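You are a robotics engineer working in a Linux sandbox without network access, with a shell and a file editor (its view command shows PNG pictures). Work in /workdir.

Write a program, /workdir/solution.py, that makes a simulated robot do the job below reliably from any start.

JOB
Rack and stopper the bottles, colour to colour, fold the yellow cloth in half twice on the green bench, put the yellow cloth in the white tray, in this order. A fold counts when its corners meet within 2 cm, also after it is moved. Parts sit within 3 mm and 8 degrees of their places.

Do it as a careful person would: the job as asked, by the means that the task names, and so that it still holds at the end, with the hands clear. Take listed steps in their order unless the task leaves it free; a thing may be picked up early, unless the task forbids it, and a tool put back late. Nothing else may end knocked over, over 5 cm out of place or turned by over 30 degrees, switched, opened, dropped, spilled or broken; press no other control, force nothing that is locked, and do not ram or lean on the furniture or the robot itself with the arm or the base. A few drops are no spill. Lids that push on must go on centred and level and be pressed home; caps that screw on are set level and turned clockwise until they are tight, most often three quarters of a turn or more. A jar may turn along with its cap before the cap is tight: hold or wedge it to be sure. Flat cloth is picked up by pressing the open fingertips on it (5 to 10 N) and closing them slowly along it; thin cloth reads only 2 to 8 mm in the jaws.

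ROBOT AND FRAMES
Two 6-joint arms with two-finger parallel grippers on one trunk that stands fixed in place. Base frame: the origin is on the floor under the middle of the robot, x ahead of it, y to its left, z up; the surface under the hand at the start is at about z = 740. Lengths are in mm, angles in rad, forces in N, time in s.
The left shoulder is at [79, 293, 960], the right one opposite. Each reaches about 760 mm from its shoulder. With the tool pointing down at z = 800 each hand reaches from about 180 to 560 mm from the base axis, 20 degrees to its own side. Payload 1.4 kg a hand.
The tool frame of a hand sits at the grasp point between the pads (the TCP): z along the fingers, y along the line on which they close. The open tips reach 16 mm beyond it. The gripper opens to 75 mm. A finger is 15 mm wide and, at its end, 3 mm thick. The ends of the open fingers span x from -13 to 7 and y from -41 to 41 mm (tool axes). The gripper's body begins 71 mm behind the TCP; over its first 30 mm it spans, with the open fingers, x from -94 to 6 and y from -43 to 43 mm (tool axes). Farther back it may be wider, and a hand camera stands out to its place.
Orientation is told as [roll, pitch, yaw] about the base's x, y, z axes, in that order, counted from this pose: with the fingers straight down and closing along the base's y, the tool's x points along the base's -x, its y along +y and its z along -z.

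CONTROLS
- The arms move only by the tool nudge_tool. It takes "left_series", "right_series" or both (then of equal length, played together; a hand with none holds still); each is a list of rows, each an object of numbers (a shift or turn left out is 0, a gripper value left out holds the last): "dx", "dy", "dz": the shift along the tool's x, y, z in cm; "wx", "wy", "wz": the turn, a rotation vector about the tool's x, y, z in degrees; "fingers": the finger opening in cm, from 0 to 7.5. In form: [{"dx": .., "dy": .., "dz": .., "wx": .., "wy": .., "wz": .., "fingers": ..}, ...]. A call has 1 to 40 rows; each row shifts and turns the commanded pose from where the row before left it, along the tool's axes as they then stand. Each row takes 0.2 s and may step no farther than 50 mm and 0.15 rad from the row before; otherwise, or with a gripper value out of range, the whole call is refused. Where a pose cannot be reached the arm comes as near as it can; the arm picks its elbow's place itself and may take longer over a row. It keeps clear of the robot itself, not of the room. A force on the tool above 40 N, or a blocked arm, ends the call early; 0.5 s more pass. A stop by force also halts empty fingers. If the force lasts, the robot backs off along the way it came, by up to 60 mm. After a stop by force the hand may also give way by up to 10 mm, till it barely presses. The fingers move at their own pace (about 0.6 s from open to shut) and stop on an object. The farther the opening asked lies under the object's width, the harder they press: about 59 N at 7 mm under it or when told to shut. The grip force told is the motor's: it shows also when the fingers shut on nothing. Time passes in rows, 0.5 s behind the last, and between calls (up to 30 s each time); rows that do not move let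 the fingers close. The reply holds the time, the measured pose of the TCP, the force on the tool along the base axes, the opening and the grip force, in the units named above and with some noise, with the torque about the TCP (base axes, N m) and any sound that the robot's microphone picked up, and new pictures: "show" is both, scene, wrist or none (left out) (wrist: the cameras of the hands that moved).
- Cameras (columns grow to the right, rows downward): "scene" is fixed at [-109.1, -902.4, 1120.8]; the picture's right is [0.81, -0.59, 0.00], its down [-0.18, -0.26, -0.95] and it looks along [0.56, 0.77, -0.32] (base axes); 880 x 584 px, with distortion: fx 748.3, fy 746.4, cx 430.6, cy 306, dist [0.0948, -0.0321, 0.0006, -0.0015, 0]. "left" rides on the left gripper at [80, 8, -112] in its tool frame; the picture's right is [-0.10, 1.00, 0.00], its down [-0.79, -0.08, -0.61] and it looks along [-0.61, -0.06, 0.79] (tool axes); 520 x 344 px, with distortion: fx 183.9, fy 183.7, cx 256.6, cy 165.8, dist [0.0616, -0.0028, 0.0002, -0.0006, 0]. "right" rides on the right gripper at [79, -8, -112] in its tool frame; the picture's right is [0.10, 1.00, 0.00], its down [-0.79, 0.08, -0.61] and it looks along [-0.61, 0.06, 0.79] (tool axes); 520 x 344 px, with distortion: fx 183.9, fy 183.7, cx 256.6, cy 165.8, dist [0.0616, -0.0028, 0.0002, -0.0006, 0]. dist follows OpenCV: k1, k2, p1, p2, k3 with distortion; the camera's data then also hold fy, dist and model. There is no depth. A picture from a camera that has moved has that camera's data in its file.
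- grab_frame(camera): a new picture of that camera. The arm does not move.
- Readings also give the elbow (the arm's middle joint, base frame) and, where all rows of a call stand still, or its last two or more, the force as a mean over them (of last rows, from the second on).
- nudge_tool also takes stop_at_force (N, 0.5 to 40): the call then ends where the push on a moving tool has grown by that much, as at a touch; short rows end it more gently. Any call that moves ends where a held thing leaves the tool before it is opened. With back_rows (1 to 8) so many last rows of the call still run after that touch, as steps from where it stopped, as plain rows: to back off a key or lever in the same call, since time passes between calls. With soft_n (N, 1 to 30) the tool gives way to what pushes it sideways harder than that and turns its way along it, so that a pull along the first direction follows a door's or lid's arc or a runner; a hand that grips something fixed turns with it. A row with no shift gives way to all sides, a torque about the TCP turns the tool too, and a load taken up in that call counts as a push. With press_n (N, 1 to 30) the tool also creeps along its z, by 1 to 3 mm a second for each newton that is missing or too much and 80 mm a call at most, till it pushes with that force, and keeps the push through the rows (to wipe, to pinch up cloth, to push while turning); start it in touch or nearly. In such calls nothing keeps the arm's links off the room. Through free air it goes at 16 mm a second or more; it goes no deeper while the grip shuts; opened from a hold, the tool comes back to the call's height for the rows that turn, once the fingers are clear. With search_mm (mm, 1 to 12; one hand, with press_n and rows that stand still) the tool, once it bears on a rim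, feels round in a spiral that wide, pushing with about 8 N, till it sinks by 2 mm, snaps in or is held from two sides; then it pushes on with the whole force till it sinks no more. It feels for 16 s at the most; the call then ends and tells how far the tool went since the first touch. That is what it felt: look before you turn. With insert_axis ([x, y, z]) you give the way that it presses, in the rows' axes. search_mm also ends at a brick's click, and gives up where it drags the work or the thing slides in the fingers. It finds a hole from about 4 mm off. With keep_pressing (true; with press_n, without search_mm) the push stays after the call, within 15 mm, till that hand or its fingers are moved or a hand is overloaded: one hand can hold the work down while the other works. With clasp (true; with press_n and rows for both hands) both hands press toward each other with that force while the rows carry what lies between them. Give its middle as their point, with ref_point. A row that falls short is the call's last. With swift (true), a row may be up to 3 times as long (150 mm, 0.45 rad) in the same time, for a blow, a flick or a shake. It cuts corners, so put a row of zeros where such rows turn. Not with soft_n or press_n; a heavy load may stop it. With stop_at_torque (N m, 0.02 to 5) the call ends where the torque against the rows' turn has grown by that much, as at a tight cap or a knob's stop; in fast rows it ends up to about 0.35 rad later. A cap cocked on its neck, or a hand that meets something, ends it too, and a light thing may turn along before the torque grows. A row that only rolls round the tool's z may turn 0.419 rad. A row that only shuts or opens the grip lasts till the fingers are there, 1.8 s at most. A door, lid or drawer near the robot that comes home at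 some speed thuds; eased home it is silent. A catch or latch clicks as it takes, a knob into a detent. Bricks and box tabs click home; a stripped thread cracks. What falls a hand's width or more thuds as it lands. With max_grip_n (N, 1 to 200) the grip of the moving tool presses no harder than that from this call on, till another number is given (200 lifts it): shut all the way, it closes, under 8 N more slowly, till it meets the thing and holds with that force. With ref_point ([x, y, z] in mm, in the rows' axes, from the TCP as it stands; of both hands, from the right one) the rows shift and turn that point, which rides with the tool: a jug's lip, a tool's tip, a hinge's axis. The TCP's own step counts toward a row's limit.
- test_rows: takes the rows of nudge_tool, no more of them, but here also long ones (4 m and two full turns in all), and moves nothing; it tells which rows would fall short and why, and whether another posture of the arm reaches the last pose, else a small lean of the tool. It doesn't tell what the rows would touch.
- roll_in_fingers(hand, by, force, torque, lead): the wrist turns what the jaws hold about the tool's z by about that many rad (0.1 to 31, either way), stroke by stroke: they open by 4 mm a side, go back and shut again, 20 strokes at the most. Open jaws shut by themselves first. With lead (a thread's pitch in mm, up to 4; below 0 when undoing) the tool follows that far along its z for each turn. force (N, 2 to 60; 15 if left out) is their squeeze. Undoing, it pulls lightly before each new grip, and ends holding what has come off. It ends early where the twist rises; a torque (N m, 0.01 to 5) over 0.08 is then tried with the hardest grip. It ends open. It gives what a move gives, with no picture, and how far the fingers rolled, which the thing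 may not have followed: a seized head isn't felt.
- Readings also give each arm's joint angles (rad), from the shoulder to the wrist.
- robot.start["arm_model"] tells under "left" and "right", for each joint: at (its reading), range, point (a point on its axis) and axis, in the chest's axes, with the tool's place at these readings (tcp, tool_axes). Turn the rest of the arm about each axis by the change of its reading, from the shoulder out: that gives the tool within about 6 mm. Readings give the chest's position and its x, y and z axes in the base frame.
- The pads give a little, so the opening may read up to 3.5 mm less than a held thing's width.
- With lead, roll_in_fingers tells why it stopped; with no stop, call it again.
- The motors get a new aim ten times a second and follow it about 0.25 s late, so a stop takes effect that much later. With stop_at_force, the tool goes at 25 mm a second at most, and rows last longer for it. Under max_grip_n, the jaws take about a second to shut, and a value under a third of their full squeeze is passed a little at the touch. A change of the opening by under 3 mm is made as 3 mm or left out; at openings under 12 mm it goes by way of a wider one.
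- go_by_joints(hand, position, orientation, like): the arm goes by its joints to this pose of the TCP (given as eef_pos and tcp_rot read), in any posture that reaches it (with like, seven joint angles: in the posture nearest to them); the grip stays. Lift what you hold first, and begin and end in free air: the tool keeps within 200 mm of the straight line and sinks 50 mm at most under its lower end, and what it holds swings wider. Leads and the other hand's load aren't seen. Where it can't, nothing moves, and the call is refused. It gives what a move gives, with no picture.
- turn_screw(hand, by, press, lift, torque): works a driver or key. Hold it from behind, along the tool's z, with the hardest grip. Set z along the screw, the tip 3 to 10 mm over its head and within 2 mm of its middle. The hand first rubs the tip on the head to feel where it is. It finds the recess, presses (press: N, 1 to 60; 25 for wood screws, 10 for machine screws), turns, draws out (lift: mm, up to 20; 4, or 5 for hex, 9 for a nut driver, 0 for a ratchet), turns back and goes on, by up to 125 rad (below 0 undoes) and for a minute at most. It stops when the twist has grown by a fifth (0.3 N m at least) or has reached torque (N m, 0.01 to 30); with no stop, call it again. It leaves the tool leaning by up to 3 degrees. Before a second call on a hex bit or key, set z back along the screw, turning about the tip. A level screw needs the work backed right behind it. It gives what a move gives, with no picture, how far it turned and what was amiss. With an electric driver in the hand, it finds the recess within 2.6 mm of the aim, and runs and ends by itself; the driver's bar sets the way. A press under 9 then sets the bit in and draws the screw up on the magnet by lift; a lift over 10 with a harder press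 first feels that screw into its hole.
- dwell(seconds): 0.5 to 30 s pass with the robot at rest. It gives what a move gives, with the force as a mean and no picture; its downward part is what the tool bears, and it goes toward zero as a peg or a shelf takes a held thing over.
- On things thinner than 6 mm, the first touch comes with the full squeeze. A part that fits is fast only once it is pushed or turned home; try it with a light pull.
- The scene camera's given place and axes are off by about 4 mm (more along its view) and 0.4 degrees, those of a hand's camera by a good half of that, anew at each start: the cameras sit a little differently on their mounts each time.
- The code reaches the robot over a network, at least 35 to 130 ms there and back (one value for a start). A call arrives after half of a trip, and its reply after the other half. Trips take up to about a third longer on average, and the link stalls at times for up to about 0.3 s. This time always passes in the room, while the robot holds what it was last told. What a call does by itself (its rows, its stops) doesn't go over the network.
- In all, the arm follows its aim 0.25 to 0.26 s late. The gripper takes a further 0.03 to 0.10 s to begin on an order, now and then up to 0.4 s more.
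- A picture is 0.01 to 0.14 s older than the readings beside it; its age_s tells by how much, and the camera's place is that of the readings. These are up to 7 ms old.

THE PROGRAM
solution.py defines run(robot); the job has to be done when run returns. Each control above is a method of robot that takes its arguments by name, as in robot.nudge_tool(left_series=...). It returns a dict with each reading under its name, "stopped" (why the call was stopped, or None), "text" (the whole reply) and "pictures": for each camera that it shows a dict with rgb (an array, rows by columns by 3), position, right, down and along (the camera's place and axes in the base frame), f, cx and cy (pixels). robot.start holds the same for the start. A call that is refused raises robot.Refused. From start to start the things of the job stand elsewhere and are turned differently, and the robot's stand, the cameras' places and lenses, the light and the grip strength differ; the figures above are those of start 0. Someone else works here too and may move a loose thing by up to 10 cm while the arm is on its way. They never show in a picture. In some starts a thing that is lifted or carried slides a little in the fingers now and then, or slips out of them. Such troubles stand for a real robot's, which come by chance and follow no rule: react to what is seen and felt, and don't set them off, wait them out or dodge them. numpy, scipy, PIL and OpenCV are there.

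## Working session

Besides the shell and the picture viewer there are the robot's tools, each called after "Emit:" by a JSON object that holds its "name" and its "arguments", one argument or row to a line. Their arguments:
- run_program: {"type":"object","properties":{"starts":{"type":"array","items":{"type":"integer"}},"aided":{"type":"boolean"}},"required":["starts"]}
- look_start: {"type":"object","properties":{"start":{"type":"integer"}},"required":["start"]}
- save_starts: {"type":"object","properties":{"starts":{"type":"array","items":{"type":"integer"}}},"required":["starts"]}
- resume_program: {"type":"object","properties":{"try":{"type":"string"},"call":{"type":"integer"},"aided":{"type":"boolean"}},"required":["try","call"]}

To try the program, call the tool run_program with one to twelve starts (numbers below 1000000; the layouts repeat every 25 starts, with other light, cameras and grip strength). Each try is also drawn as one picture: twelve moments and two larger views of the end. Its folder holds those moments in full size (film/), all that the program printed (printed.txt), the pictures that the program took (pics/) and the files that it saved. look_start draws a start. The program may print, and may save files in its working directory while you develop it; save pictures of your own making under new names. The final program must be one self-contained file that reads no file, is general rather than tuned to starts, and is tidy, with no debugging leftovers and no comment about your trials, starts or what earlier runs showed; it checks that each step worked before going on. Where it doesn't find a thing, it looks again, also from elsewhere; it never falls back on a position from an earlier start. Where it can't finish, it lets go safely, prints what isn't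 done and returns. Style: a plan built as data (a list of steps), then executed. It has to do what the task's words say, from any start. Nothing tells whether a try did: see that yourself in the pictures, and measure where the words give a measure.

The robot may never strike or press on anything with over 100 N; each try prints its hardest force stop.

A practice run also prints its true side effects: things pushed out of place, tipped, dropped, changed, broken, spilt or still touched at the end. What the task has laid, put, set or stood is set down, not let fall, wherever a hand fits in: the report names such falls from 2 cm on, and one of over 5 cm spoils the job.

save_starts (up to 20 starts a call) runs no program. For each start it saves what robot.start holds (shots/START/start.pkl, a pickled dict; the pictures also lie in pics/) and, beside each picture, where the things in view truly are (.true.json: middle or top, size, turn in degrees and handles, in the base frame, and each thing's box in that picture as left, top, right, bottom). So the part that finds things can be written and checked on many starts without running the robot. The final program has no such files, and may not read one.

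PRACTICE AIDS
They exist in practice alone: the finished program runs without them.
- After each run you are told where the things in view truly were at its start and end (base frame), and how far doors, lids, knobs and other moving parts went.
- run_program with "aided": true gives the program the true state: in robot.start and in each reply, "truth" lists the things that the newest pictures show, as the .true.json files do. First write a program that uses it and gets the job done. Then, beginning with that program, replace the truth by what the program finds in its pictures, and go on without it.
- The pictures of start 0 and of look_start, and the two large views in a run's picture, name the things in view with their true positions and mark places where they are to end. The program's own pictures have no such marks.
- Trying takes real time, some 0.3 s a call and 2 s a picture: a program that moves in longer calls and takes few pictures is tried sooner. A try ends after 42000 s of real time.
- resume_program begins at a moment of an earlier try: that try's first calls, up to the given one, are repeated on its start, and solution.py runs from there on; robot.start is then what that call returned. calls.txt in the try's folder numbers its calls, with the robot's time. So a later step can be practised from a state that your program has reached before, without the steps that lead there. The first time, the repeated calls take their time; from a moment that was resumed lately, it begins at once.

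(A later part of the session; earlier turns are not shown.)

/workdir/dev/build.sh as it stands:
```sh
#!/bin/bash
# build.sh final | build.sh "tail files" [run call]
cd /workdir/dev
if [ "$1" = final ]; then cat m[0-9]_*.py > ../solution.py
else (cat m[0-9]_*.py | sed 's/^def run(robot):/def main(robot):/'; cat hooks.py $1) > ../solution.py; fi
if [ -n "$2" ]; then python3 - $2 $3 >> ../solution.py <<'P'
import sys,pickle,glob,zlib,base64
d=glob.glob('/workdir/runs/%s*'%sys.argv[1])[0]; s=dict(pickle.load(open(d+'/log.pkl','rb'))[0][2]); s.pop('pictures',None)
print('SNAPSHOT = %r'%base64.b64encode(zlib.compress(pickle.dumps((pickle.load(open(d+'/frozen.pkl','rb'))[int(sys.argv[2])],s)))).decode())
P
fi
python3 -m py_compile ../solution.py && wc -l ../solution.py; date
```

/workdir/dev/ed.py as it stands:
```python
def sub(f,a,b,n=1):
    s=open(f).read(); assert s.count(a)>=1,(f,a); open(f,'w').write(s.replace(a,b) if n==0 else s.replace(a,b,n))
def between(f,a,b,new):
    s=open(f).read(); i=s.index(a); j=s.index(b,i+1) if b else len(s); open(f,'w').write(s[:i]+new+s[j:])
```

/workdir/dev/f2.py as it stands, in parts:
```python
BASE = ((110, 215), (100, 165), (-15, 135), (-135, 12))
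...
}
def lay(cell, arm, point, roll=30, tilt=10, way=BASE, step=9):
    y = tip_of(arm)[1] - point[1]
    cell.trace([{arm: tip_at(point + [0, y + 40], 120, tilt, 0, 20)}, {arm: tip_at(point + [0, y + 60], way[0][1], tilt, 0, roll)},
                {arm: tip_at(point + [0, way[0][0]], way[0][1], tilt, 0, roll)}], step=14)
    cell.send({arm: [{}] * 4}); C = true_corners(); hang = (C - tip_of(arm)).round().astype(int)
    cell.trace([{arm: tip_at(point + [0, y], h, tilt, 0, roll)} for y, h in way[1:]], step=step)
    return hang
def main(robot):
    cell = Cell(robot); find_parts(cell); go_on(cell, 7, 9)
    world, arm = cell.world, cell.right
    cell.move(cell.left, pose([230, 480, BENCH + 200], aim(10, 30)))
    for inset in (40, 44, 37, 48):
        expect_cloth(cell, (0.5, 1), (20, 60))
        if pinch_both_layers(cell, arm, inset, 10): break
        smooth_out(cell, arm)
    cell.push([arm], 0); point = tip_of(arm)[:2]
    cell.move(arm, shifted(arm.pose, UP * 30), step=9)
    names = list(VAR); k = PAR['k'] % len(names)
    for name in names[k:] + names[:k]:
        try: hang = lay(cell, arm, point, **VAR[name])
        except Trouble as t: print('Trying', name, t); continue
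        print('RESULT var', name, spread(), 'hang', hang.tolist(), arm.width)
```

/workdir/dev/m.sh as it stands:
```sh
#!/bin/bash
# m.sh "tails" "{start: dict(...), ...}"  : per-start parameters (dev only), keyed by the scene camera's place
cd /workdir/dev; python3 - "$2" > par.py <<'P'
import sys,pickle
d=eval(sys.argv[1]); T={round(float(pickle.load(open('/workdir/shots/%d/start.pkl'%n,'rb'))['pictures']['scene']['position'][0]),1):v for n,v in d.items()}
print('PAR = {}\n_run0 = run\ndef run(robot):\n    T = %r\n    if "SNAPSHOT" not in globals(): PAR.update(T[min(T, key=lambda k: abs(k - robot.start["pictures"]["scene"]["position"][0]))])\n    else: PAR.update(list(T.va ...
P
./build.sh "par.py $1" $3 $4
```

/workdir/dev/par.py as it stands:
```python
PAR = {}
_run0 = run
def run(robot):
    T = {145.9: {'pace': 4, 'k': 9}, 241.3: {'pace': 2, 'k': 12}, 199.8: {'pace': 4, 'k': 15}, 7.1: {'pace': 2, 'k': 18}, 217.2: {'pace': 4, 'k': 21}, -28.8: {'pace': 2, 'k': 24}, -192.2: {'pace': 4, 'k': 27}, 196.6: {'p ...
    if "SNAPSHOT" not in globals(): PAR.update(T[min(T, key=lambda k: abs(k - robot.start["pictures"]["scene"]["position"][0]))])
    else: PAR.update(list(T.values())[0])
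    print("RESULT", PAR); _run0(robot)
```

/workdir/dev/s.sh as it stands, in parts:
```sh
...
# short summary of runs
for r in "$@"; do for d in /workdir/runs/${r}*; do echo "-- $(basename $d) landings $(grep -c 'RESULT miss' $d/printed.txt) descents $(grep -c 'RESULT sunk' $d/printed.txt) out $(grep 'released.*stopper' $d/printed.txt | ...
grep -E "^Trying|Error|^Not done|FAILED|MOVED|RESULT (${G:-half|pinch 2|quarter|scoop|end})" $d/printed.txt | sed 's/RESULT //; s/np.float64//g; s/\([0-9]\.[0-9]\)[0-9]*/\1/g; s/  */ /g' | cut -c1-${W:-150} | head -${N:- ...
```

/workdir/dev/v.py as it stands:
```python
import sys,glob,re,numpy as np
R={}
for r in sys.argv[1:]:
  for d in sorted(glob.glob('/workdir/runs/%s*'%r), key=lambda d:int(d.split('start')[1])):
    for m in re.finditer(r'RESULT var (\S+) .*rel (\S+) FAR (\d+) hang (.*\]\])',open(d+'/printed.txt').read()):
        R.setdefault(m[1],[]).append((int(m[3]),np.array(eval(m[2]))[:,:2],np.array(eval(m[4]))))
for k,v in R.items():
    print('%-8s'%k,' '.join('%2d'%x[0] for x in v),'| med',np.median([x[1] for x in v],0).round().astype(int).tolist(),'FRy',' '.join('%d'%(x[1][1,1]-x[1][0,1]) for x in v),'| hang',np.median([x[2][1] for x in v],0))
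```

Emit:
{"name": "run_program", "arguments": {
  "starts": [3,4,5,6,7,8,9,10,11,12],
  "aided": true
}}

```text
start 3: the program ran to its end; ended at 246 s after 89 calls; force stops 0; side effects: bottle cloth is still touched; picture: runs/040_start3/film.png
truly, at the start (base frame, mm): bottle rack middle [440.0, 210.0, 753.0], turned -90.0 degrees; red density bottle middle [641.0, 131.0, 783.0], turned -86.0 degrees; red stopper middle [566.0, 198.0, 765.0], turned -86.0 degrees; blue density bottle middle [631.0, 275.0, 783.0], turned -86.0 degrees; blue stopper middle [571.0, 126.0, 765.0], turned -86.0 degrees; black density bottle middle [636.0, 203.0, 783.0], turned -86.0 degrees; black stopper middle [561.0, 270.0, 765.0], turned -86.0 degrees; yellow cloth middle [514.0, -110.0, 741.0], its own corners [[367.0, -276.0, 741.0], [664.0, -279.0, 742.0], [662.0, 60.0, 741.0], [364.0, 56.0, 746.0]], 100% lying open; green bench top [520.0, -110.0, 740.0], turned -90.0 degrees; cloth tray top [510.0, -440.0, 744.0], turned -90.0 degrees
truly, at the end (base frame, mm): bottle rack middle [440.0, 210.0, 753.0], turned -90.0 degrees; red density bottle middle [641.0, 131.0, 783.0], turned -86.0 degrees; red stopper middle [566.0, 198.0, 765.0], turned -86.0 degrees; blue density bottle middle [631.0, 275.0, 783.0], turned -86.0 degrees; blue stopper middle [571.0, 126.0, 765.0], turned -86.0 degrees; black density bottle middle [636.0, 203.0, 783.0], turned -86.0 degrees; black stopper middle [561.0, 270.0, 765.0], turned -86.0 degrees; yellow cloth middle [380.0, -171.0, 745.0], its own corners [[470.0, -114.0, 741.0], [431.0, -141.0, 741.0], [468.0, -108.0, 742.0], [468.0, -110.0, 741.0]], 26% lying open; green bench top [520.0, -110.0,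 740.0], turned -90.0 degrees; cloth tray top [510.0, -440.0, 744.0], turned -90.0 degrees; white tray middle [510.0, -440.0, 752.0], turned -90.0 degrees; density bottle leaflet middle [805.0, -110.0, 873.0], turned -90.0 degrees

start 4: the program ran to its end; ended at 190 s after 98 calls; force stops 0; side effects: none; picture: runs/040_start4/film.png
truly, at the start (base frame, mm): bottle rack middle [440.0, 260.0, 753.0], turned -90.0 degrees; red density bottle middle [624.0, 176.0, 783.0], turned -89.0 degrees; red stopper middle [553.0, 247.0, 765.0], turned -89.0 degrees; blue density bottle middle [622.0, 320.0, 783.0], turned -89.0 degrees; blue stopper middle [554.0, 175.0, 765.0], turned -89.0 degrees; black density bottle middle [623.0, 248.0, 783.0], turned -89.0 degrees; black stopper middle [552.0, 319.0, 765.0], turned -89.0 degrees; yellow cloth middle [514.0, -60.0, 741.0], its own corners [[367.0, -226.0, 741.0], [664.0, -229.0, 742.0], [662.0, 110.0, 741.0], [364.0, 106.0, 746.0]], 100% lying open; green bench top [520.0, -60.0, 740.0], turned -90.0 degrees; cloth tray top [510.0, -390.0, 744.0], turned -90.0 degrees
truly, at the end (base frame, mm): bottle rack middle [440.0, 260.0, 753.0], turned -90.0 degrees; red density bottle middle [624.0, 176.0, 783.0], turned -89.0 degrees; red stopper middle [553.0, 247.0, 765.0], turned -89.0 degrees; blue density bottle middle [622.0, 320.0, 783.0], turned -89.0 degrees; blue stopper middle [554.0, 175.0, 765.0], turned -89.0 degrees; black density bottle middle [623.0, 248.0, 783.0], turned -89.0 degrees; black stopper middle [552.0, 319.0, 765.0], turned -89.0 degrees; yellow cloth middle [358.0, -55.0, 743.0], its own corners [[429.0, -213.0, 741.0], [431.0, -215.0, 744.0], [436.0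, 101.0, 742.0], [423.0, 114.0, 741.0]], 50% lying open; green bench top [520.0, -60.0, 740.0], turned -90.0 degrees; cloth tray top [510.0, -390.0, 744.0], turned -90.0 degrees; white tray middle [510.0, -390.0, 752.0], turned -90.0 degrees; bottle tray middle [593.0, 247.0, 748.0], turned -89.0 degrees; density bottle leaflet middle [788.0, -33.0, 873.0], turned -89.0 degrees

start 5: the program ran to its end; ended at 225 s after 95 calls; force stops 0; side effects: bottle cloth is still touched; picture: runs/040_start5/film.png
truly, at the start (base frame, mm): bottle rack middle [440.0, 360.0, 753.0], turned -90.0 degrees; red density bottle middle [620.0, 288.0, 783.0], turned -90.0 degrees; red stopper middle [550.0, 360.0, 765.0], turned -90.0 degrees; blue density bottle middle [620.0, 432.0, 783.0], turned -90.0 degrees; blue stopper middle [550.0, 288.0, 765.0], turned -90.0 degrees; black density bottle middle [620.0, 360.0, 783.0], turned -90.0 degrees; black stopper middle [550.0, 432.0, 765.0], turned -90.0 degrees; yellow cloth middle [514.0, 40.0, 741.0], its own corners [[367.0, -126.0, 741.0], [664.0, -129.0, 742.0], [662.0, 210.0, 741.0], [364.0, 206.0, 746.0]], 100% lying open; green bench top [520.0, 40.0, 740.0], turned -90.0 degrees; cloth tray top [510.0, -290.0, 744.0], turned -90.0 degrees; white tray middle [510.0, -290.0, 752.0], turned -90.0 degrees
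truly, at the end (base frame, mm): bottle rack middle [440.0, 360.0, 753.0], turned -90.0 degrees; red density bottle middle [620.0, 288.0, 783.0], turned -90.0 degrees; red stopper middle [550.0, 360.0, 765.0], turned -90.0 degrees; blue density bottle middle [620.0, 432.0, 783.0], turned -90.0 degrees; blue stopper middle [550.0, 288.0, 765.0], turned -90.0 degrees; black density bottle middle [620.0, 360.0, 783.0], turned -90.0 degrees; black stopper middle [550.0, 432.0, 765.0], turned -90.0 degrees; yellow cloth middle [378.0, -21.0, 745.0], its own corners [[464.0, 38.0, 741.0], [444.0, 20.0, 741.0], [467.0, 44.0, 742.0], [443.0, 36.0, 744.0]], 26% lying open; green bench top [520.0, 40.0, 740.0], turned -90.0 degrees; cloth tray top [510.0, -290.0, 744.0], turned -90.0 degrees; white tray middle [510.0, -290.0, 752.0], turned -90.0 degrees; density bottle leaflet middle [784.0, -31.0, 873.0], turned -89.0 degrees; bottle tray middle [590.0, 360.0, 748.0], turned -90.0 degrees

start 6: the program ran to its end; ended at 229 s after 89 calls; force stops 0; side effects: bottle cloth is still touched; picture: runs/040_start6/film.png
truly, at the start (base frame, mm): bottle rack middle [440.0, 310.0, 753.0], turned -90.0 degrees; red density bottle middle [626.0, 231.0, 783.0], turned -89.0 degrees; red stopper middle [555.0, 303.0, 765.0], turned -89.0 degrees; blue density bottle middle [624.0, 375.0, 783.0], turned -89.0 degrees; blue stopper middle [556.0, 231.0, 765.0], turned -89.0 degrees; black density bottle middle [625.0, 303.0, 783.0], turned -89.0 degrees; black stopper middle [554.0, 375.0, 765.0], turned -89.0 degrees; yellow cloth middle [514.0, -10.0, 741.0], its own corners [[367.0, -176.0, 741.0], [664.0, -179.0, 742.0], [662.0, 160.0, 741.0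], [364.0, 156.0, 746.0]], 100% lying open; green bench top [520.0, -10.0, 740.0], turned -90.0 degrees; cloth tray top [510.0, -340.0, 744.0], turned -90.0 degrees; white tray middle [510.0, -340.0, 752.0], turned -90.0 degrees
truly, at the end (base frame, mm): bottle rack middle [440.0, 310.0, 753.0], turned -90.0 degrees; red density bottle middle [626.0, 231.0, 783.0], turned -89.0 degrees; red stopper middle [555.0, 303.0, 765.0], turned -89.0 degrees; blue density bottle middle [624.0, 375.0, 783.0], turned -89.0 degrees; blue stopper middle [556.0, 231.0, 765.0], turned -89.0 degrees; black density bottle middle [625.0, 303.0, 783.0], turned -89.0 degrees; black stopper middle [554.0, 375.0, 765.0], turned -89.0 degrees; yellow cloth middle [380.0, -65.0, 746.0], its own corners [[458.0, 2.0, 741.0], [422.0, -42.0, 741.0], [474.0, -8.0, 741.0], [469.0, -6.0, 741.0]], 27% lying open; green bench top [520.0, -10.0, 740.0], turned -90.0 degrees; cloth tray top [510.0, -340.0, 744.0], turned -90.0 degrees; white tray middle [510.0, -340.0, 752.0], turned -90.0 degrees; density bottle leaflet middle [794.0, 33.0, 873.0], turned -89.0 degrees

start 7: the program ran to its end; ended at 236 s after 97 calls; force stops 0; side effects: bottle cloth is still touched; picture: runs/040_start7/film.png
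truly, at the start (base frame, mm): bottle rack middle [440.0, 360.0, 753.0], turned -90.0 degrees; red density bottle middle [622.0, 281.0, 783.0], turned -92.0 degrees; red stopper middle [554.0, 355.0, 765.0], turned -92.0 degrees; blue density bottle middle [626.0, 425.0, 783.0], turned -92.0 degrees; blue stopper middle [552.0, 284.0, 765.0], turned -92.0 degrees; black density bottle middle [624.0, 353.0, 783.0], turned -92.0 degrees; black stopper middle [556.0, 427.0, 765.0], turned -92.0 degrees; yellow cloth middle [514.0, 40.0, 741.0], its own corners [[367.0, -126.0, 741.0], [664.0, -129.0, 742.0], [662.0, 210.0, 741.0], [364.0, 206.0, 746.0]], 100% lying open; green bench top [520.0, 40.0, 740.0], turned -90.0 degrees; cloth tray top [510.0, -290.0, 744.0], turned -90.0 degrees; white tray middle [510.0, -290.0, 752.0], turned -90.0 degrees
truly, at the end (base frame, mm): bottle rack middle [440.0, 360.0, 753.0], turned -90.0 degrees; red density bottle middle [622.0, 281.0, 783.0], turned -92.0 degrees; red stopper middle [554.0, 355.0, 765.0], turned -92.0 degrees; blue density bottle middle [626.0, 425.0, 783.0], turned -92.0 degrees; blue stopper middle [552.0, 284.0, 765.0], turned -92.0 degrees; black density bottle middle [624.0, 353.0, 783.0], turned -92.0 degrees; black stopper middle [556.0, 427.0, 765.0], turned -92.0 degrees; yellow cloth middle [365.0, -15.0, 745.0], its own corners [[450.0, 49.0, 742.0], [448.0, 38.0, 741.0], [452.0, 51.0, 744.0], [449.0, 52.0, 743.0]], 25% lying open; green bench top [520.0, 40.0, 740.0], turned -90.0 degrees; cloth tray top [510.0, -290.0, 744.0], turned -90.0 degrees; white tray middle [510.0, -290.0, 752.0], turned -90.0 degrees; bottle tray middle [594.0, 354.0, 748.0], turned -92.0 degrees; density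 bottle leaflet middle [801.0, 39.0, 873.0], turned -90.0 degrees

start 8: the program ran to its end; ended at 256 s after 89 calls; force stops 0; side effects: bottle cloth is still touched; picture: runs/040_start8/film.png
truly, at the start (base frame, mm): bottle rack middle [440.0, 210.0, 753.0], turned -90.0 degrees; red density bottle middle [632.0, 119.0, 783.0], turned -90.0 degrees; red stopper middle [562.0, 191.0, 765.0], turned -90.0 degrees; blue density bottle middle [631.0, 263.0, 783.0], turned -90.0 degrees; blue stopper middle [562.0, 119.0, 765.0], turned -90.0 degrees; black density bottle middle [632.0, 191.0, 783.0], turned -90.0 degrees; black stopper middle [561.0, 263.0, 765.0], turned -90.0 degrees; yellow cloth middle [514.0, -110.0, 741.0], its own corners [[367.0, -276.0, 741.0], [664.0, -279.0, 742.0], [662.0, 60.0, 741.0], [364.0, 56.0, 746.0]], 100% lying open; green bench top [520.0, -110.0, 740.0], turned -90.0 degrees; cloth tray top [510.0, -440.0, 744.0], turned -90.0 degrees
truly, at the end (base frame, mm): bottle rack middle [440.0, 210.0, 753.0], turned -90.0 degrees; red density bottle middle [632.0, 119.0, 783.0], turned -90.0 degrees; red stopper middle [562.0, 191.0, 765.0], turned -90.0 degrees; blue density bottle middle [631.0, 263.0, 783.0], turned -90.0 degrees; blue stopper middle [562.0, 119.0, 765.0], turned -90.0 degrees; black density bottle middle [632.0, 191.0, 783.0], turned -90.0 degrees; black stopper middle [561.0, 263.0, 765.0], turned -90.0 degrees; yellow cloth middle [384.0, -172.0, 745.0], its own corners [[475.0, -120.0, 741.0], [475.0, -127.0, 741.0], [476.0, -113.0, 744.0], [473.0, -115.0, 742.0]], 25% lying open; green bench top [520.0, -110.0, 740.0], turned -90.0 degrees; cloth tray top [510.0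, -440.0, 744.0], turned -90.0 degrees; white tray middle [510.0, -440.0, 752.0], turned -90.0 degrees; density bottle leaflet middle [800.0, -125.0, 873.0], turned -88.0 degrees

start 9: the program ran to its end; ended at 255 s after 115 calls; force stops 0; side effects: bottle cloth is still touched; picture: runs/040_start9/film.png
truly, at the start (base frame, mm): bottle rack middle [440.0, 310.0, 753.0], turned -90.0 degrees; red density bottle middle [639.0, 221.0, 783.0], turned -87.0 degrees; red stopper middle [565.0, 289.0, 765.0], turned -87.0 degrees; blue density bottle middle [631.0, 365.0, 783.0], turned -87.0 degrees; blue stopper middle [569.0, 217.0, 765.0], turned -87.0 degrees; black density bottle middle [635.0, 293.0, 783.0], turned -87.0 degrees; black stopper middle [561.0, 361.0, 765.0], turned -87.0 degrees; yellow cloth middle [514.0, -10.0, 741.0], its own corners [[367.0, -176.0, 741.0], [664.0, -179.0, 742.0], [662.0, 160.0, 741.0], [364.0, 156.0, 746.0]], 100% lying open; green bench top [520.0, -10.0, 740.0], turned -90.0 degrees; cloth tray top [510.0, -340.0, 744.0], turned -90.0 degrees
truly, at the end (base frame, mm): bottle rack middle [440.0, 310.0, 753.0], turned -90.0 degrees; red density bottle middle [639.0, 221.0, 783.0], turned -87.0 degrees; red stopper middle [565.0, 289.0, 765.0], turned -87.0 degrees; blue density bottle middle [631.0, 365.0, 783.0], turned -87.0 degrees; blue stopper middle [569.0, 217.0, 765.0], turned -87.0 degrees; black density bottle middle [635.0, 293.0, 783.0], turned -87.0 degrees; black stopper middle [561.0, 361.0, 765.0], turned -87.0 degrees; yellow cloth middle [377.0, -67.0, 746.0], its own corners [[459.0, -5.0, 741.0], [406.0, -46.0, 741.0], [473.0, -14.0, 742.0], [471.0, -14.0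, 741.0]], 26% lying open; green bench top [520.0, -10.0, 740.0], turned -90.0 degrees; cloth tray top [510.0, -340.0, 744.0], turned -90.0 degrees; white tray middle [510.0, -340.0, 752.0], turned -90.0 degrees; density bottle leaflet middle [805.0, -10.0, 873.0], turned -90.0 degrees

start 10: the program ran to its end; ended at 260 s after 95 calls; force stops 0; side effects: bottle cloth is still touched; picture: runs/040_start10/film.png
truly, at the start (base frame, mm): bottle rack middle [440.0, 260.0, 753.0], turned -90.0 degrees; red density bottle middle [639.0, 187.0, 783.0], turned -89.0 degrees; red stopper middle [567.0, 257.0, 765.0], turned -89.0 degrees; blue density bottle middle [635.0, 331.0, 783.0], turned -89.0 degrees; blue stopper middle [569.0, 185.0, 765.0], turned -89.0 degrees; black density bottle middle [637.0, 259.0, 783.0], turned -89.0 degrees; black stopper middle [565.0, 329.0, 765.0], turned -89.0 degrees; yellow cloth middle [514.0, -60.0, 741.0], its own corners [[367.0, -226.0, 741.0], [664.0, -229.0, 742.0], [662.0, 110.0, 741.0], [364.0, 106.0, 746.0]], 100% lying open; green bench top [520.0, -60.0, 740.0], turned -90.0 degrees; cloth tray top [510.0, -390.0, 744.0], turned -90.0 degrees; white tray middle [510.0, -390.0, 752.0], turned -90.0 degrees
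truly, at the end (base frame, mm): bottle rack middle [440.0, 260.0, 753.0], turned -90.0 degrees; red density bottle middle [639.0, 187.0, 783.0], turned -89.0 degrees; red stopper middle [567.0, 257.0, 765.0], turned -89.0 degrees; blue density bottle middle [635.0, 331.0, 783.0], turned -89.0 degrees; blue stopper middle [569.0, 185.0, 765.0], turned -89.0 degrees; black density bottle middle [637.0, 259.0, 783.0], turned -89.0 degrees; black stopper middle [565.0, 329.0, 765.0], turned -89.0 degrees; yellow cloth middle [373.0, -119.0, 745.0], its own corners [[462.0, -69.0, 742.0], [437.0, -89.0, 741.0], [463.0, -61.0, 746.0], [461.0, -66.0, 743.0]], 26% lying open; green bench top [520.0, -60.0, 740.0], turned -90.0 degrees; cloth tray top [510.0, -390.0, 744.0], turned -90.0 degrees; white tray middle [510.0, -390.0, 752.0], turned -90.0 degrees; density bottle leaflet middle [798.0, -44.0, 873.0], turned -90.0 degrees

start 11: the program ran to its end; ended at 250 s after 91 calls; force stops 0; side effects: bottle cloth is still touched; picture: runs/040_start11/film.png
truly, at the start (base frame, mm): bottle rack middle [440.0, 260.0, 753.0], turned -90.0 degrees; red density bottle middle [630.0, 167.0, 783.0], turned -89.0 degrees; red stopper middle [559.0, 238.0, 765.0], turned -89.0 degrees; blue density bottle middle [627.0, 311.0, 783.0], turned -89.0 degrees; blue stopper middle [560.0, 166.0, 765.0], turned -89.0 degrees; black density bottle middle [629.0, 239.0, 783.0], turned -89.0 degrees; black stopper middle [557.0, 310.0, 765.0], turned -89.0 degrees; yellow cloth middle [514.0, -60.0, 741.0], its own corners [[367.0, -226.0, 741.0], [664.0, -229.0, 742.0], [662.0, 110.0, 741.0], [364.0, 106.0, 746.0]], 100% lying open; green bench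 top [520.0, -60.0, 740.0], turned -90.0 degrees; cloth tray top [510.0, -390.0, 744.0], turned -90.0 degrees
truly, at the end (base frame, mm): bottle rack middle [440.0, 260.0, 753.0], turned -90.0 degrees; red density bottle middle [630.0, 167.0, 783.0], turned -89.0 degrees; red stopper middle [559.0, 238.0, 765.0], turned -89.0 degrees; blue density bottle middle [627.0, 311.0, 783.0], turned -89.0 degrees; blue stopper middle [560.0, 166.0, 765.0], turned -89.0 degrees; black density bottle middle [629.0, 239.0, 783.0], turned -89.0 degrees; black stopper middle [557.0, 310.0, 765.0], turned -89.0 degrees; yellow cloth middle [378.0, -117.0, 745.0], its own corners [[469.0, -60.0, 741.0], [428.0, -95.0, 741.0], [470.0, -60.0, 742.0], [466.0, -57.0, 742.0]], 26% lying open; green bench top [520.0, -60.0, 740.0], turned -90.0 degrees; cloth tray top [510.0, -390.0, 744.0], turned -90.0 degrees; white tray middle [510.0, -390.0, 752.0], turned -90.0 degrees; density bottle leaflet middle [798.0, -60.0, 873.0], turned -91.0 degrees

start 12: the program ran to its end; ended at 325 s after 137 calls; force stops 0; side effects: bottle cloth is still touched; picture: runs/040_start12/film.png
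truly, at the start (base frame, mm): bottle rack middle [440.0, 260.0, 753.0], turned -90.0 degrees; red density bottle middle [644.0, 195.0, 783.0], turned -89.0 degrees; red stopper middle [573.0, 266.0, 765.0], turned -89.0 degrees; blue density bottle middle [642.0, 339.0, 783.0], turned -89.0 degrees; blue stopper middle [574.0, 194.0, 765.0], turned -89.0 degrees; black density bottle middle [643.0, 267.0, 783.0], turned -89.0 degrees; black stopper middle [572.0, 338.0, 765.0], turned -89.0 degrees; yellow cloth middle [514.0, -60.0, 741.0], its own corners [[367.0, -226.0, 741.0], [664.0, -229.0, 742.0], [662.0, 110.0, 741.0], [364.0, 106.0, 746.0]], 100% lying open; green bench top [520.0, -60.0, 740.0], turned -90.0 degrees; cloth tray top [510.0, -390.0, 744.0], turned -90.0 degrees
truly, at the end (base frame, mm): bottle rack middle [440.0, 260.0, 753.0], turned -90.0 degrees; red density bottle middle [644.0, 195.0, 783.0], turned -89.0 degrees; blue density bottle middle [642.0, 339.0, 783.0], turned -89.0 degrees; black density bottle middle [643.0, 267.0, 783.0], turned -89.0 degrees; yellow cloth middle [397.0, -65.0, 756.0], its own corners [[519.0, -23.0, 741.0], [452.0, -60.0, 742.0], [497.0, -56.0, 741.0], [364.0, 26.0, 741.0]], 29% lying open; green bench top [520.0, -60.0, 740.0], turned -90.0 degrees; cloth tray top [510.0, -390.0, 744.0], turned -90.0 degrees; white tray middle [510.0, -390.0, 752.0], turned -90.0 degrees; density bottle leaflet middle [791.0, -77.0, 873.0], turned -89.0 degrees
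```

```bash
cd /workdir/dev; ./c.sh 040; python3 v.py 040
```

```text
040/3 | {pace:4,k:9} | f1 R5,-1 L3,1 | p2 8,22 w4.4
040/4 | {pace:2,k:12} | f1 R4,-3 L3,-1 | p2 6,23 w2.2 | p2 0,12 w7.1
040/5 | {pace:4,k:15} | f1 R6,-1 L2,1 | p2 9,24 w4.8 | Trying roll10 the right arm cannot reach [392.  89. 959.] | Trying level the right arm cannot reach [396. 113. 968.]
040/6 | {pace:2,k:18} | f1 R7,-3 L3,1 | p2 10,24 w3.2 | Trying level the right arm cannot reach [393.  94. 968.] | Trying roll10 the right arm cannot reach [389.  72. 971.]
040/7 | {pace:4,k:21} | f1 R5,-2 L3,0 | p2 9,23 w5.0 | Trying roll10 the right arm cannot reach [384.  70. 971.] | Trying level the right arm cannot reach [388. 103. 968.]
040/8 | {pace:2,k:24} | f1 R4,-2 L3,0 | p2 7,23 w3.1
040/9 | {pace:4,k:27} | f1 R5,-2 L2,0 | p2 9,23 w4.8 | Trying roll10 the right arm cannot reach [390.  59. 971.] | Trying level the right arm cannot reach [394.  80. 968.]
040/10 | {pace:2,k:30} | f1 R6,-3 L2,1 | p2 8,23 w3.2
040/11 | {pace:4,k:33} | f1 R4,-2 L3,0 | p2 7,24 w3.6
040/12 | {pace:2,k:36} | f1 R4,-3 L6,-2 | p2 7,22 w2.2 | p2 8,9 w2.2 | p2 3,2 w2.9 | Trying roll10 the right arm cannot reach [410.  40. 971.] | Trying level the right arm cannot reach [415.  49. 968.]
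roll50   10 17 62 14 10 74  9 10 158 | med [[-5, 0], [-2, -10], [2, -2]] FRy -8 -3 -44 -12 -5 -41 -6 -4 -22 | hang [  63.   -9. -146.]
level    39 25 37 41 | med [[-4, 0], [-16, -29], [0, 0]] FRy -30 -21 -27 -39 | hang [  42.5  -38.  -151.5]
diamond  49 18 78 20 14 42 34 48 163 | med [[4, -7], [-3, -17], [4, 0]] FRy -17 -3 -33 -7 -5 -17 -7 -15 -37 | hang [  82.  -45. -123.]
fast     48 11 42 14 10 38 37 47 214 | med [[0, -2], [-24, -23], [2, 0]] FRy -28 -3 -28 -11 -7 -22 -21 -24 71 | hang [  49.  -22. -141.]
steep    52 30 49 25 14 91 39 51 195 | med [[1, -4], [-24, -35], [4, -1]] FRy -30 -8 -41 -20 -10 -55 -20 -30 -18 | hang [  47.  -19. -135.]
mid      48 33 69 24 13 77 20 48 193 | med [[2, -4], [-3, -30], [3, 1]] FRy -26 -18 -50 -19 -6 -58 -14 -24 -22 | hang [  52.  -21. -141.]
roll10   51 14 18 57 | med [[3, -6], [-19, -24], [2, 2]] FRy -25 -7 -10 -37 | hang [  58.   -25.5 -130.5]
base     50 14 67 18  8 77 12 55 186 | med [[1, -4], [-3, -22], [2, 0]] FRy -27 -7 -47 -13 -5 -44 -7 -35 -8 | hang [  49.  -23. -140.]
```

```bash
cd /workdir/dev; for s in 3 7 8 11; do echo s$s; grep "RESULT var" ../runs/040_start$s/printed.txt | sed -E 's/RESULT var //; s/at .* rel//; s/, /,/g'; done; grep -n -B2 -A3 "RESULT pinch 2" ../runs/040_start3/printed.txt | cut -c1-100
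```

```text
s3
roll50  [[-5,-2,-1],[-1,-10,-2],[1,-1,1]] FAR 10 hang [[63,6,-148],[63,-1,-150],[64,7,-136],[63,7,-147]] 3.1
level  [[-5,0,-2],[-22,-30,-11],[-1,0,2]] FAR 39 hang [[43,-11,-155],[41,-23,-153],[48,-4,-146],[43,-8,-154]] 2.9
diamond  [[4,-11,0],[-38,-28,0],[2,0,1]] FAR 49 hang [[100,-25,-122],[77,-38,-110],[97,-18,-118],[100,-23,-123]] 2.9
fast  [[2,-3,0],[-35,-31,0],[1,0,2]] FAR 48 hang [[68,-23,-145],[38,-38,-119],[61,-15,-140],[67,-21,-144]] 2.9
steep  [[4,-7,0],[-35,-37,0],[2,0,1]] FAR 52 hang [[69,-25,-145],[41,-37,-120],[62,-15,-140],[69,-23,-144]] 2.9
mid  [[2,-4,0],[-37,-30,0],[1,0,2]] FAR 48 hang [[71,-22,-145],[43,-35,-122],[64,-13,-141],[70,-19,-145]] 2.9
roll10  [[4,-7,0],[-36,-32,0],[1,3,1]] FAR 51 hang [[73,-23,-143],[45,-37,-119],[66,-16,-143],[70,-21,-144]] 2.7
base  [[2,-4,0],[-37,-31,0],[0,2,1]] FAR 50 hang [[73,-16,-145],[46,-33,-122],[71,-6,-138],[75,-13,-142]] 2.9
s7
steep  [[-1,-5,-1],[0,-25,-1],[5,-1,2]] FAR 25 hang [[68,2,-145],[68,-8,-146],[79,41,-131],[68,4,-145]] 3.2
mid  [[-1,-5,-1],[-3,-24,-1],[3,-1,2]] FAR 24 hang [[72,4,-144],[64,-1,-146],[72,5,-138],[68,7,-146]] 3.2
base  [[1,-5,-1],[-1,-18,-1],[2,-1,1]] FAR 18 hang [[73,0,-144],[65,-5,-146],[76,-1,-136],[69,3,-146]] 3.2
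roll50  [[1,-2,-1],[0,-14,-1],[6,-4,2]] FAR 14 hang [[66,12,-147],[63,6,-148],[67,10,-135],[62,15,-147]] 3.4
diamond  [[5,-7,0],[2,-14,-2],[4,5,2]] FAR 20 hang [[87,-48,-124],[82,-51,-125],[84,-36,-119],[84,-41,-127]] 3.2
fast  [[1,-3,-1],[-1,-14,-2],[3,-1,1]] FAR 14 hang [[71,6,-144],[65,0,-146],[67,8,-140],[66,9,-146]] 3.2
s8
base  [[-7,0,-1],[-3,-5,-2],[1,-1,1]] FAR 8 hang [[68,-15,-144],[65,-41,-140],[74,1,-136],[75,-6,-141]] 3.1
roll50  [[-7,3,0],[-3,-2,-1],[2,0,2]] FAR 10 hang [[65,-1,-148],[67,-9,-146],[73,12,-133],[77,1,-139]] 3.1
level  [[-3,-1,-1],[11,-22,-1],[2,-2,1]] FAR 25 hang [[40,-27,-154],[42,-45,-149],[53,1,-145],[52,-11,-149]] 3.0
diamond  [[3,-7,-1],[3,-12,-2],[4,1,2]] FAR 14 hang [[99,-23,-122],[95,-28,-123],[102,-21,-112],[101,-22,-122]] 3.0
fast  [[0,-2,-2],[1,-9,-2],[2,0,2]] FAR 10 hang [[67,-15,-145],[66,-22,-145],[73,-2,-136],[70,-7,-144]] 3.0
steep  [[1,-4,-1],[-2,-14,-2],[3,-1,1]] FAR 14 hang [[69,-13,-145],[69,-19,-144],[73,-3,-136],[71,-7,-143]] 3.0
mid  [[2,-3,-1],[1,-9,-2],[3,3,2]] FAR 13 hang [[68,-17,-145],[67,-23,-145],[74,-2,-136],[72,-6,-144]] 3.0
roll10  [[2,-5,-1],[2,-12,-1],[3,2,2]] FAR 14 hang [[72,-8,-143],[70,-15,-142],[77,-4,-138],[71,-7,-144]] 3.0
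s11
roll50  [[-6,2,-1],[0,-2,-2],[2,-3,1]] FAR 10 hang [[66,-10,-148],[73,-18,-144],[73,-3,-134],[71,-10,-145]] 3.6
level  [[-4,0,-1],[-13,-39,-5],[1,-1,4]] FAR 41 hang [[44,-27,-155],[48,-40,-152],[46,-11,-149],[45,-26,-153]] 3.6
diamond  [[-5,0,-1],[-45,-15,-1],[1,0,1]] FAR 48 hang [[101,-28,-123],[82,-45,-105],[105,-25,-113],[102,-26,-123]] 3.6
fast  [[-1,-2,-1],[-37,-26,-1],[2,0,2]] FAR 47 hang [[70,-22,-146],[44,-39,-119],[69,-18,-139],[69,-20,-145]] 3.6
steep  [[4,-5,0],[-35,-35,0],[3,-1,1]] FAR 51 hang [[74,-20,-144],[47,-38,-119],[72,-16,-138],[70,-18,-145]] 3.6
mid  [[3,-6,0],[-36,-30,0],[2,-1,2]] FAR 48 hang [[74,-21,-145],[44,-36,-117],[71,-17,-138],[69,-19,-146]] 3.6
roll10  [[4,-5,-1],[-36,-42,-1],[3,-1,1]] FAR 57 hang [[78,-16,-143],[50,-36,-117],[78,-13,-140],[71,-15,-146]] 3.6
base  [[3,-3,-1],[-38,-38,-1],[4,-3,0]] FAR 55 hang [[74,-18,-145],[44,-34,-121],[74,-15,-138],[69,-16,-147]] 3.6
104-#63 117s look_both<look:982<pinch_both_layers:1574 R[ 389.3 -110.6  759.7] t10 w4.4 F[ 1.  0. 10
105-   seen .......... - *[ 431 -260    5] *[438  36   2] - corr [ 0. -0. -0.] [0. 0. 0.] 
106:RESULT pinch 2 [[7.0, 20.5], [8.4, -24.5]] 4.4 10
107-#64 119s push R[ 389.5 -110.3  760.2] t10 w4.2 F[-2.  0.  3.] 
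108-#65 120s move R[ 389.2 -110.9  787.5] t10 w3.1 F[ 1.  2. -4.] 
109-   CLOTH [[431, -255, 741], [436, -255, 744], [442, 31, 742], [439, 32, 741]] 
```

```bash
cd /workdir/dev
python3 - <<'E'
from ed import *
between('f2.py','BASE = ','def lay','''BASE = ((130, 205), (125, 162), (0, 130), (-135, 14)); MID = ((120, 205), (110, 190), (-20, 130), (-135, 14)); STEEP = ((110, 205), (-135, 14))
VAR = {'b25r45': dict(yaw=25, roll=45), 'b45r45': dict(yaw=45, roll=45), 'b45r30': dict(yaw=45), 'b25r30': dict(yaw=25),
       'm45r45': dict(yaw=45, roll=45, way=MID), 'm25r45': dict(yaw=25, roll=45, way=MID), 'm45r30': dict(yaw=45, way=MID),
       's45r45': dict(yaw=45, roll=45, way=STEEP), 's25r45': dict(yaw=25, roll=45, way=STEEP), 'm0r45': dict(yaw=0, roll=45, way=MID)}
''')
s=open('f2.py').read()
s=s.replace('way=BASE, step=9):','way=BASE, step=12, yaw=0):').replace('tilt, 0, roll)','tilt, yaw, roll)')
s=s.replace("names = list(VAR); k = PAR['k'] % len(names)\n    for name in names[k:] + names[:k]:","names = list(VAR); k = PAR['k'] % 4\n    for name in names[k:4] + names[:k] + names[4:]:")
open('f2.py','w').write(s)
sub('v.py',"        R.setdefault","        h=np.array(eval(m[4]))\n        if h[1,2]-h[0,2]>10: continue\n        R.setdefault")
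E
./m.sh f2.py "{s: dict(pace=4, k=s) for s in range(3,13)}"
```

```text
1888 ../solution.py
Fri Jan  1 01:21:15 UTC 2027
```

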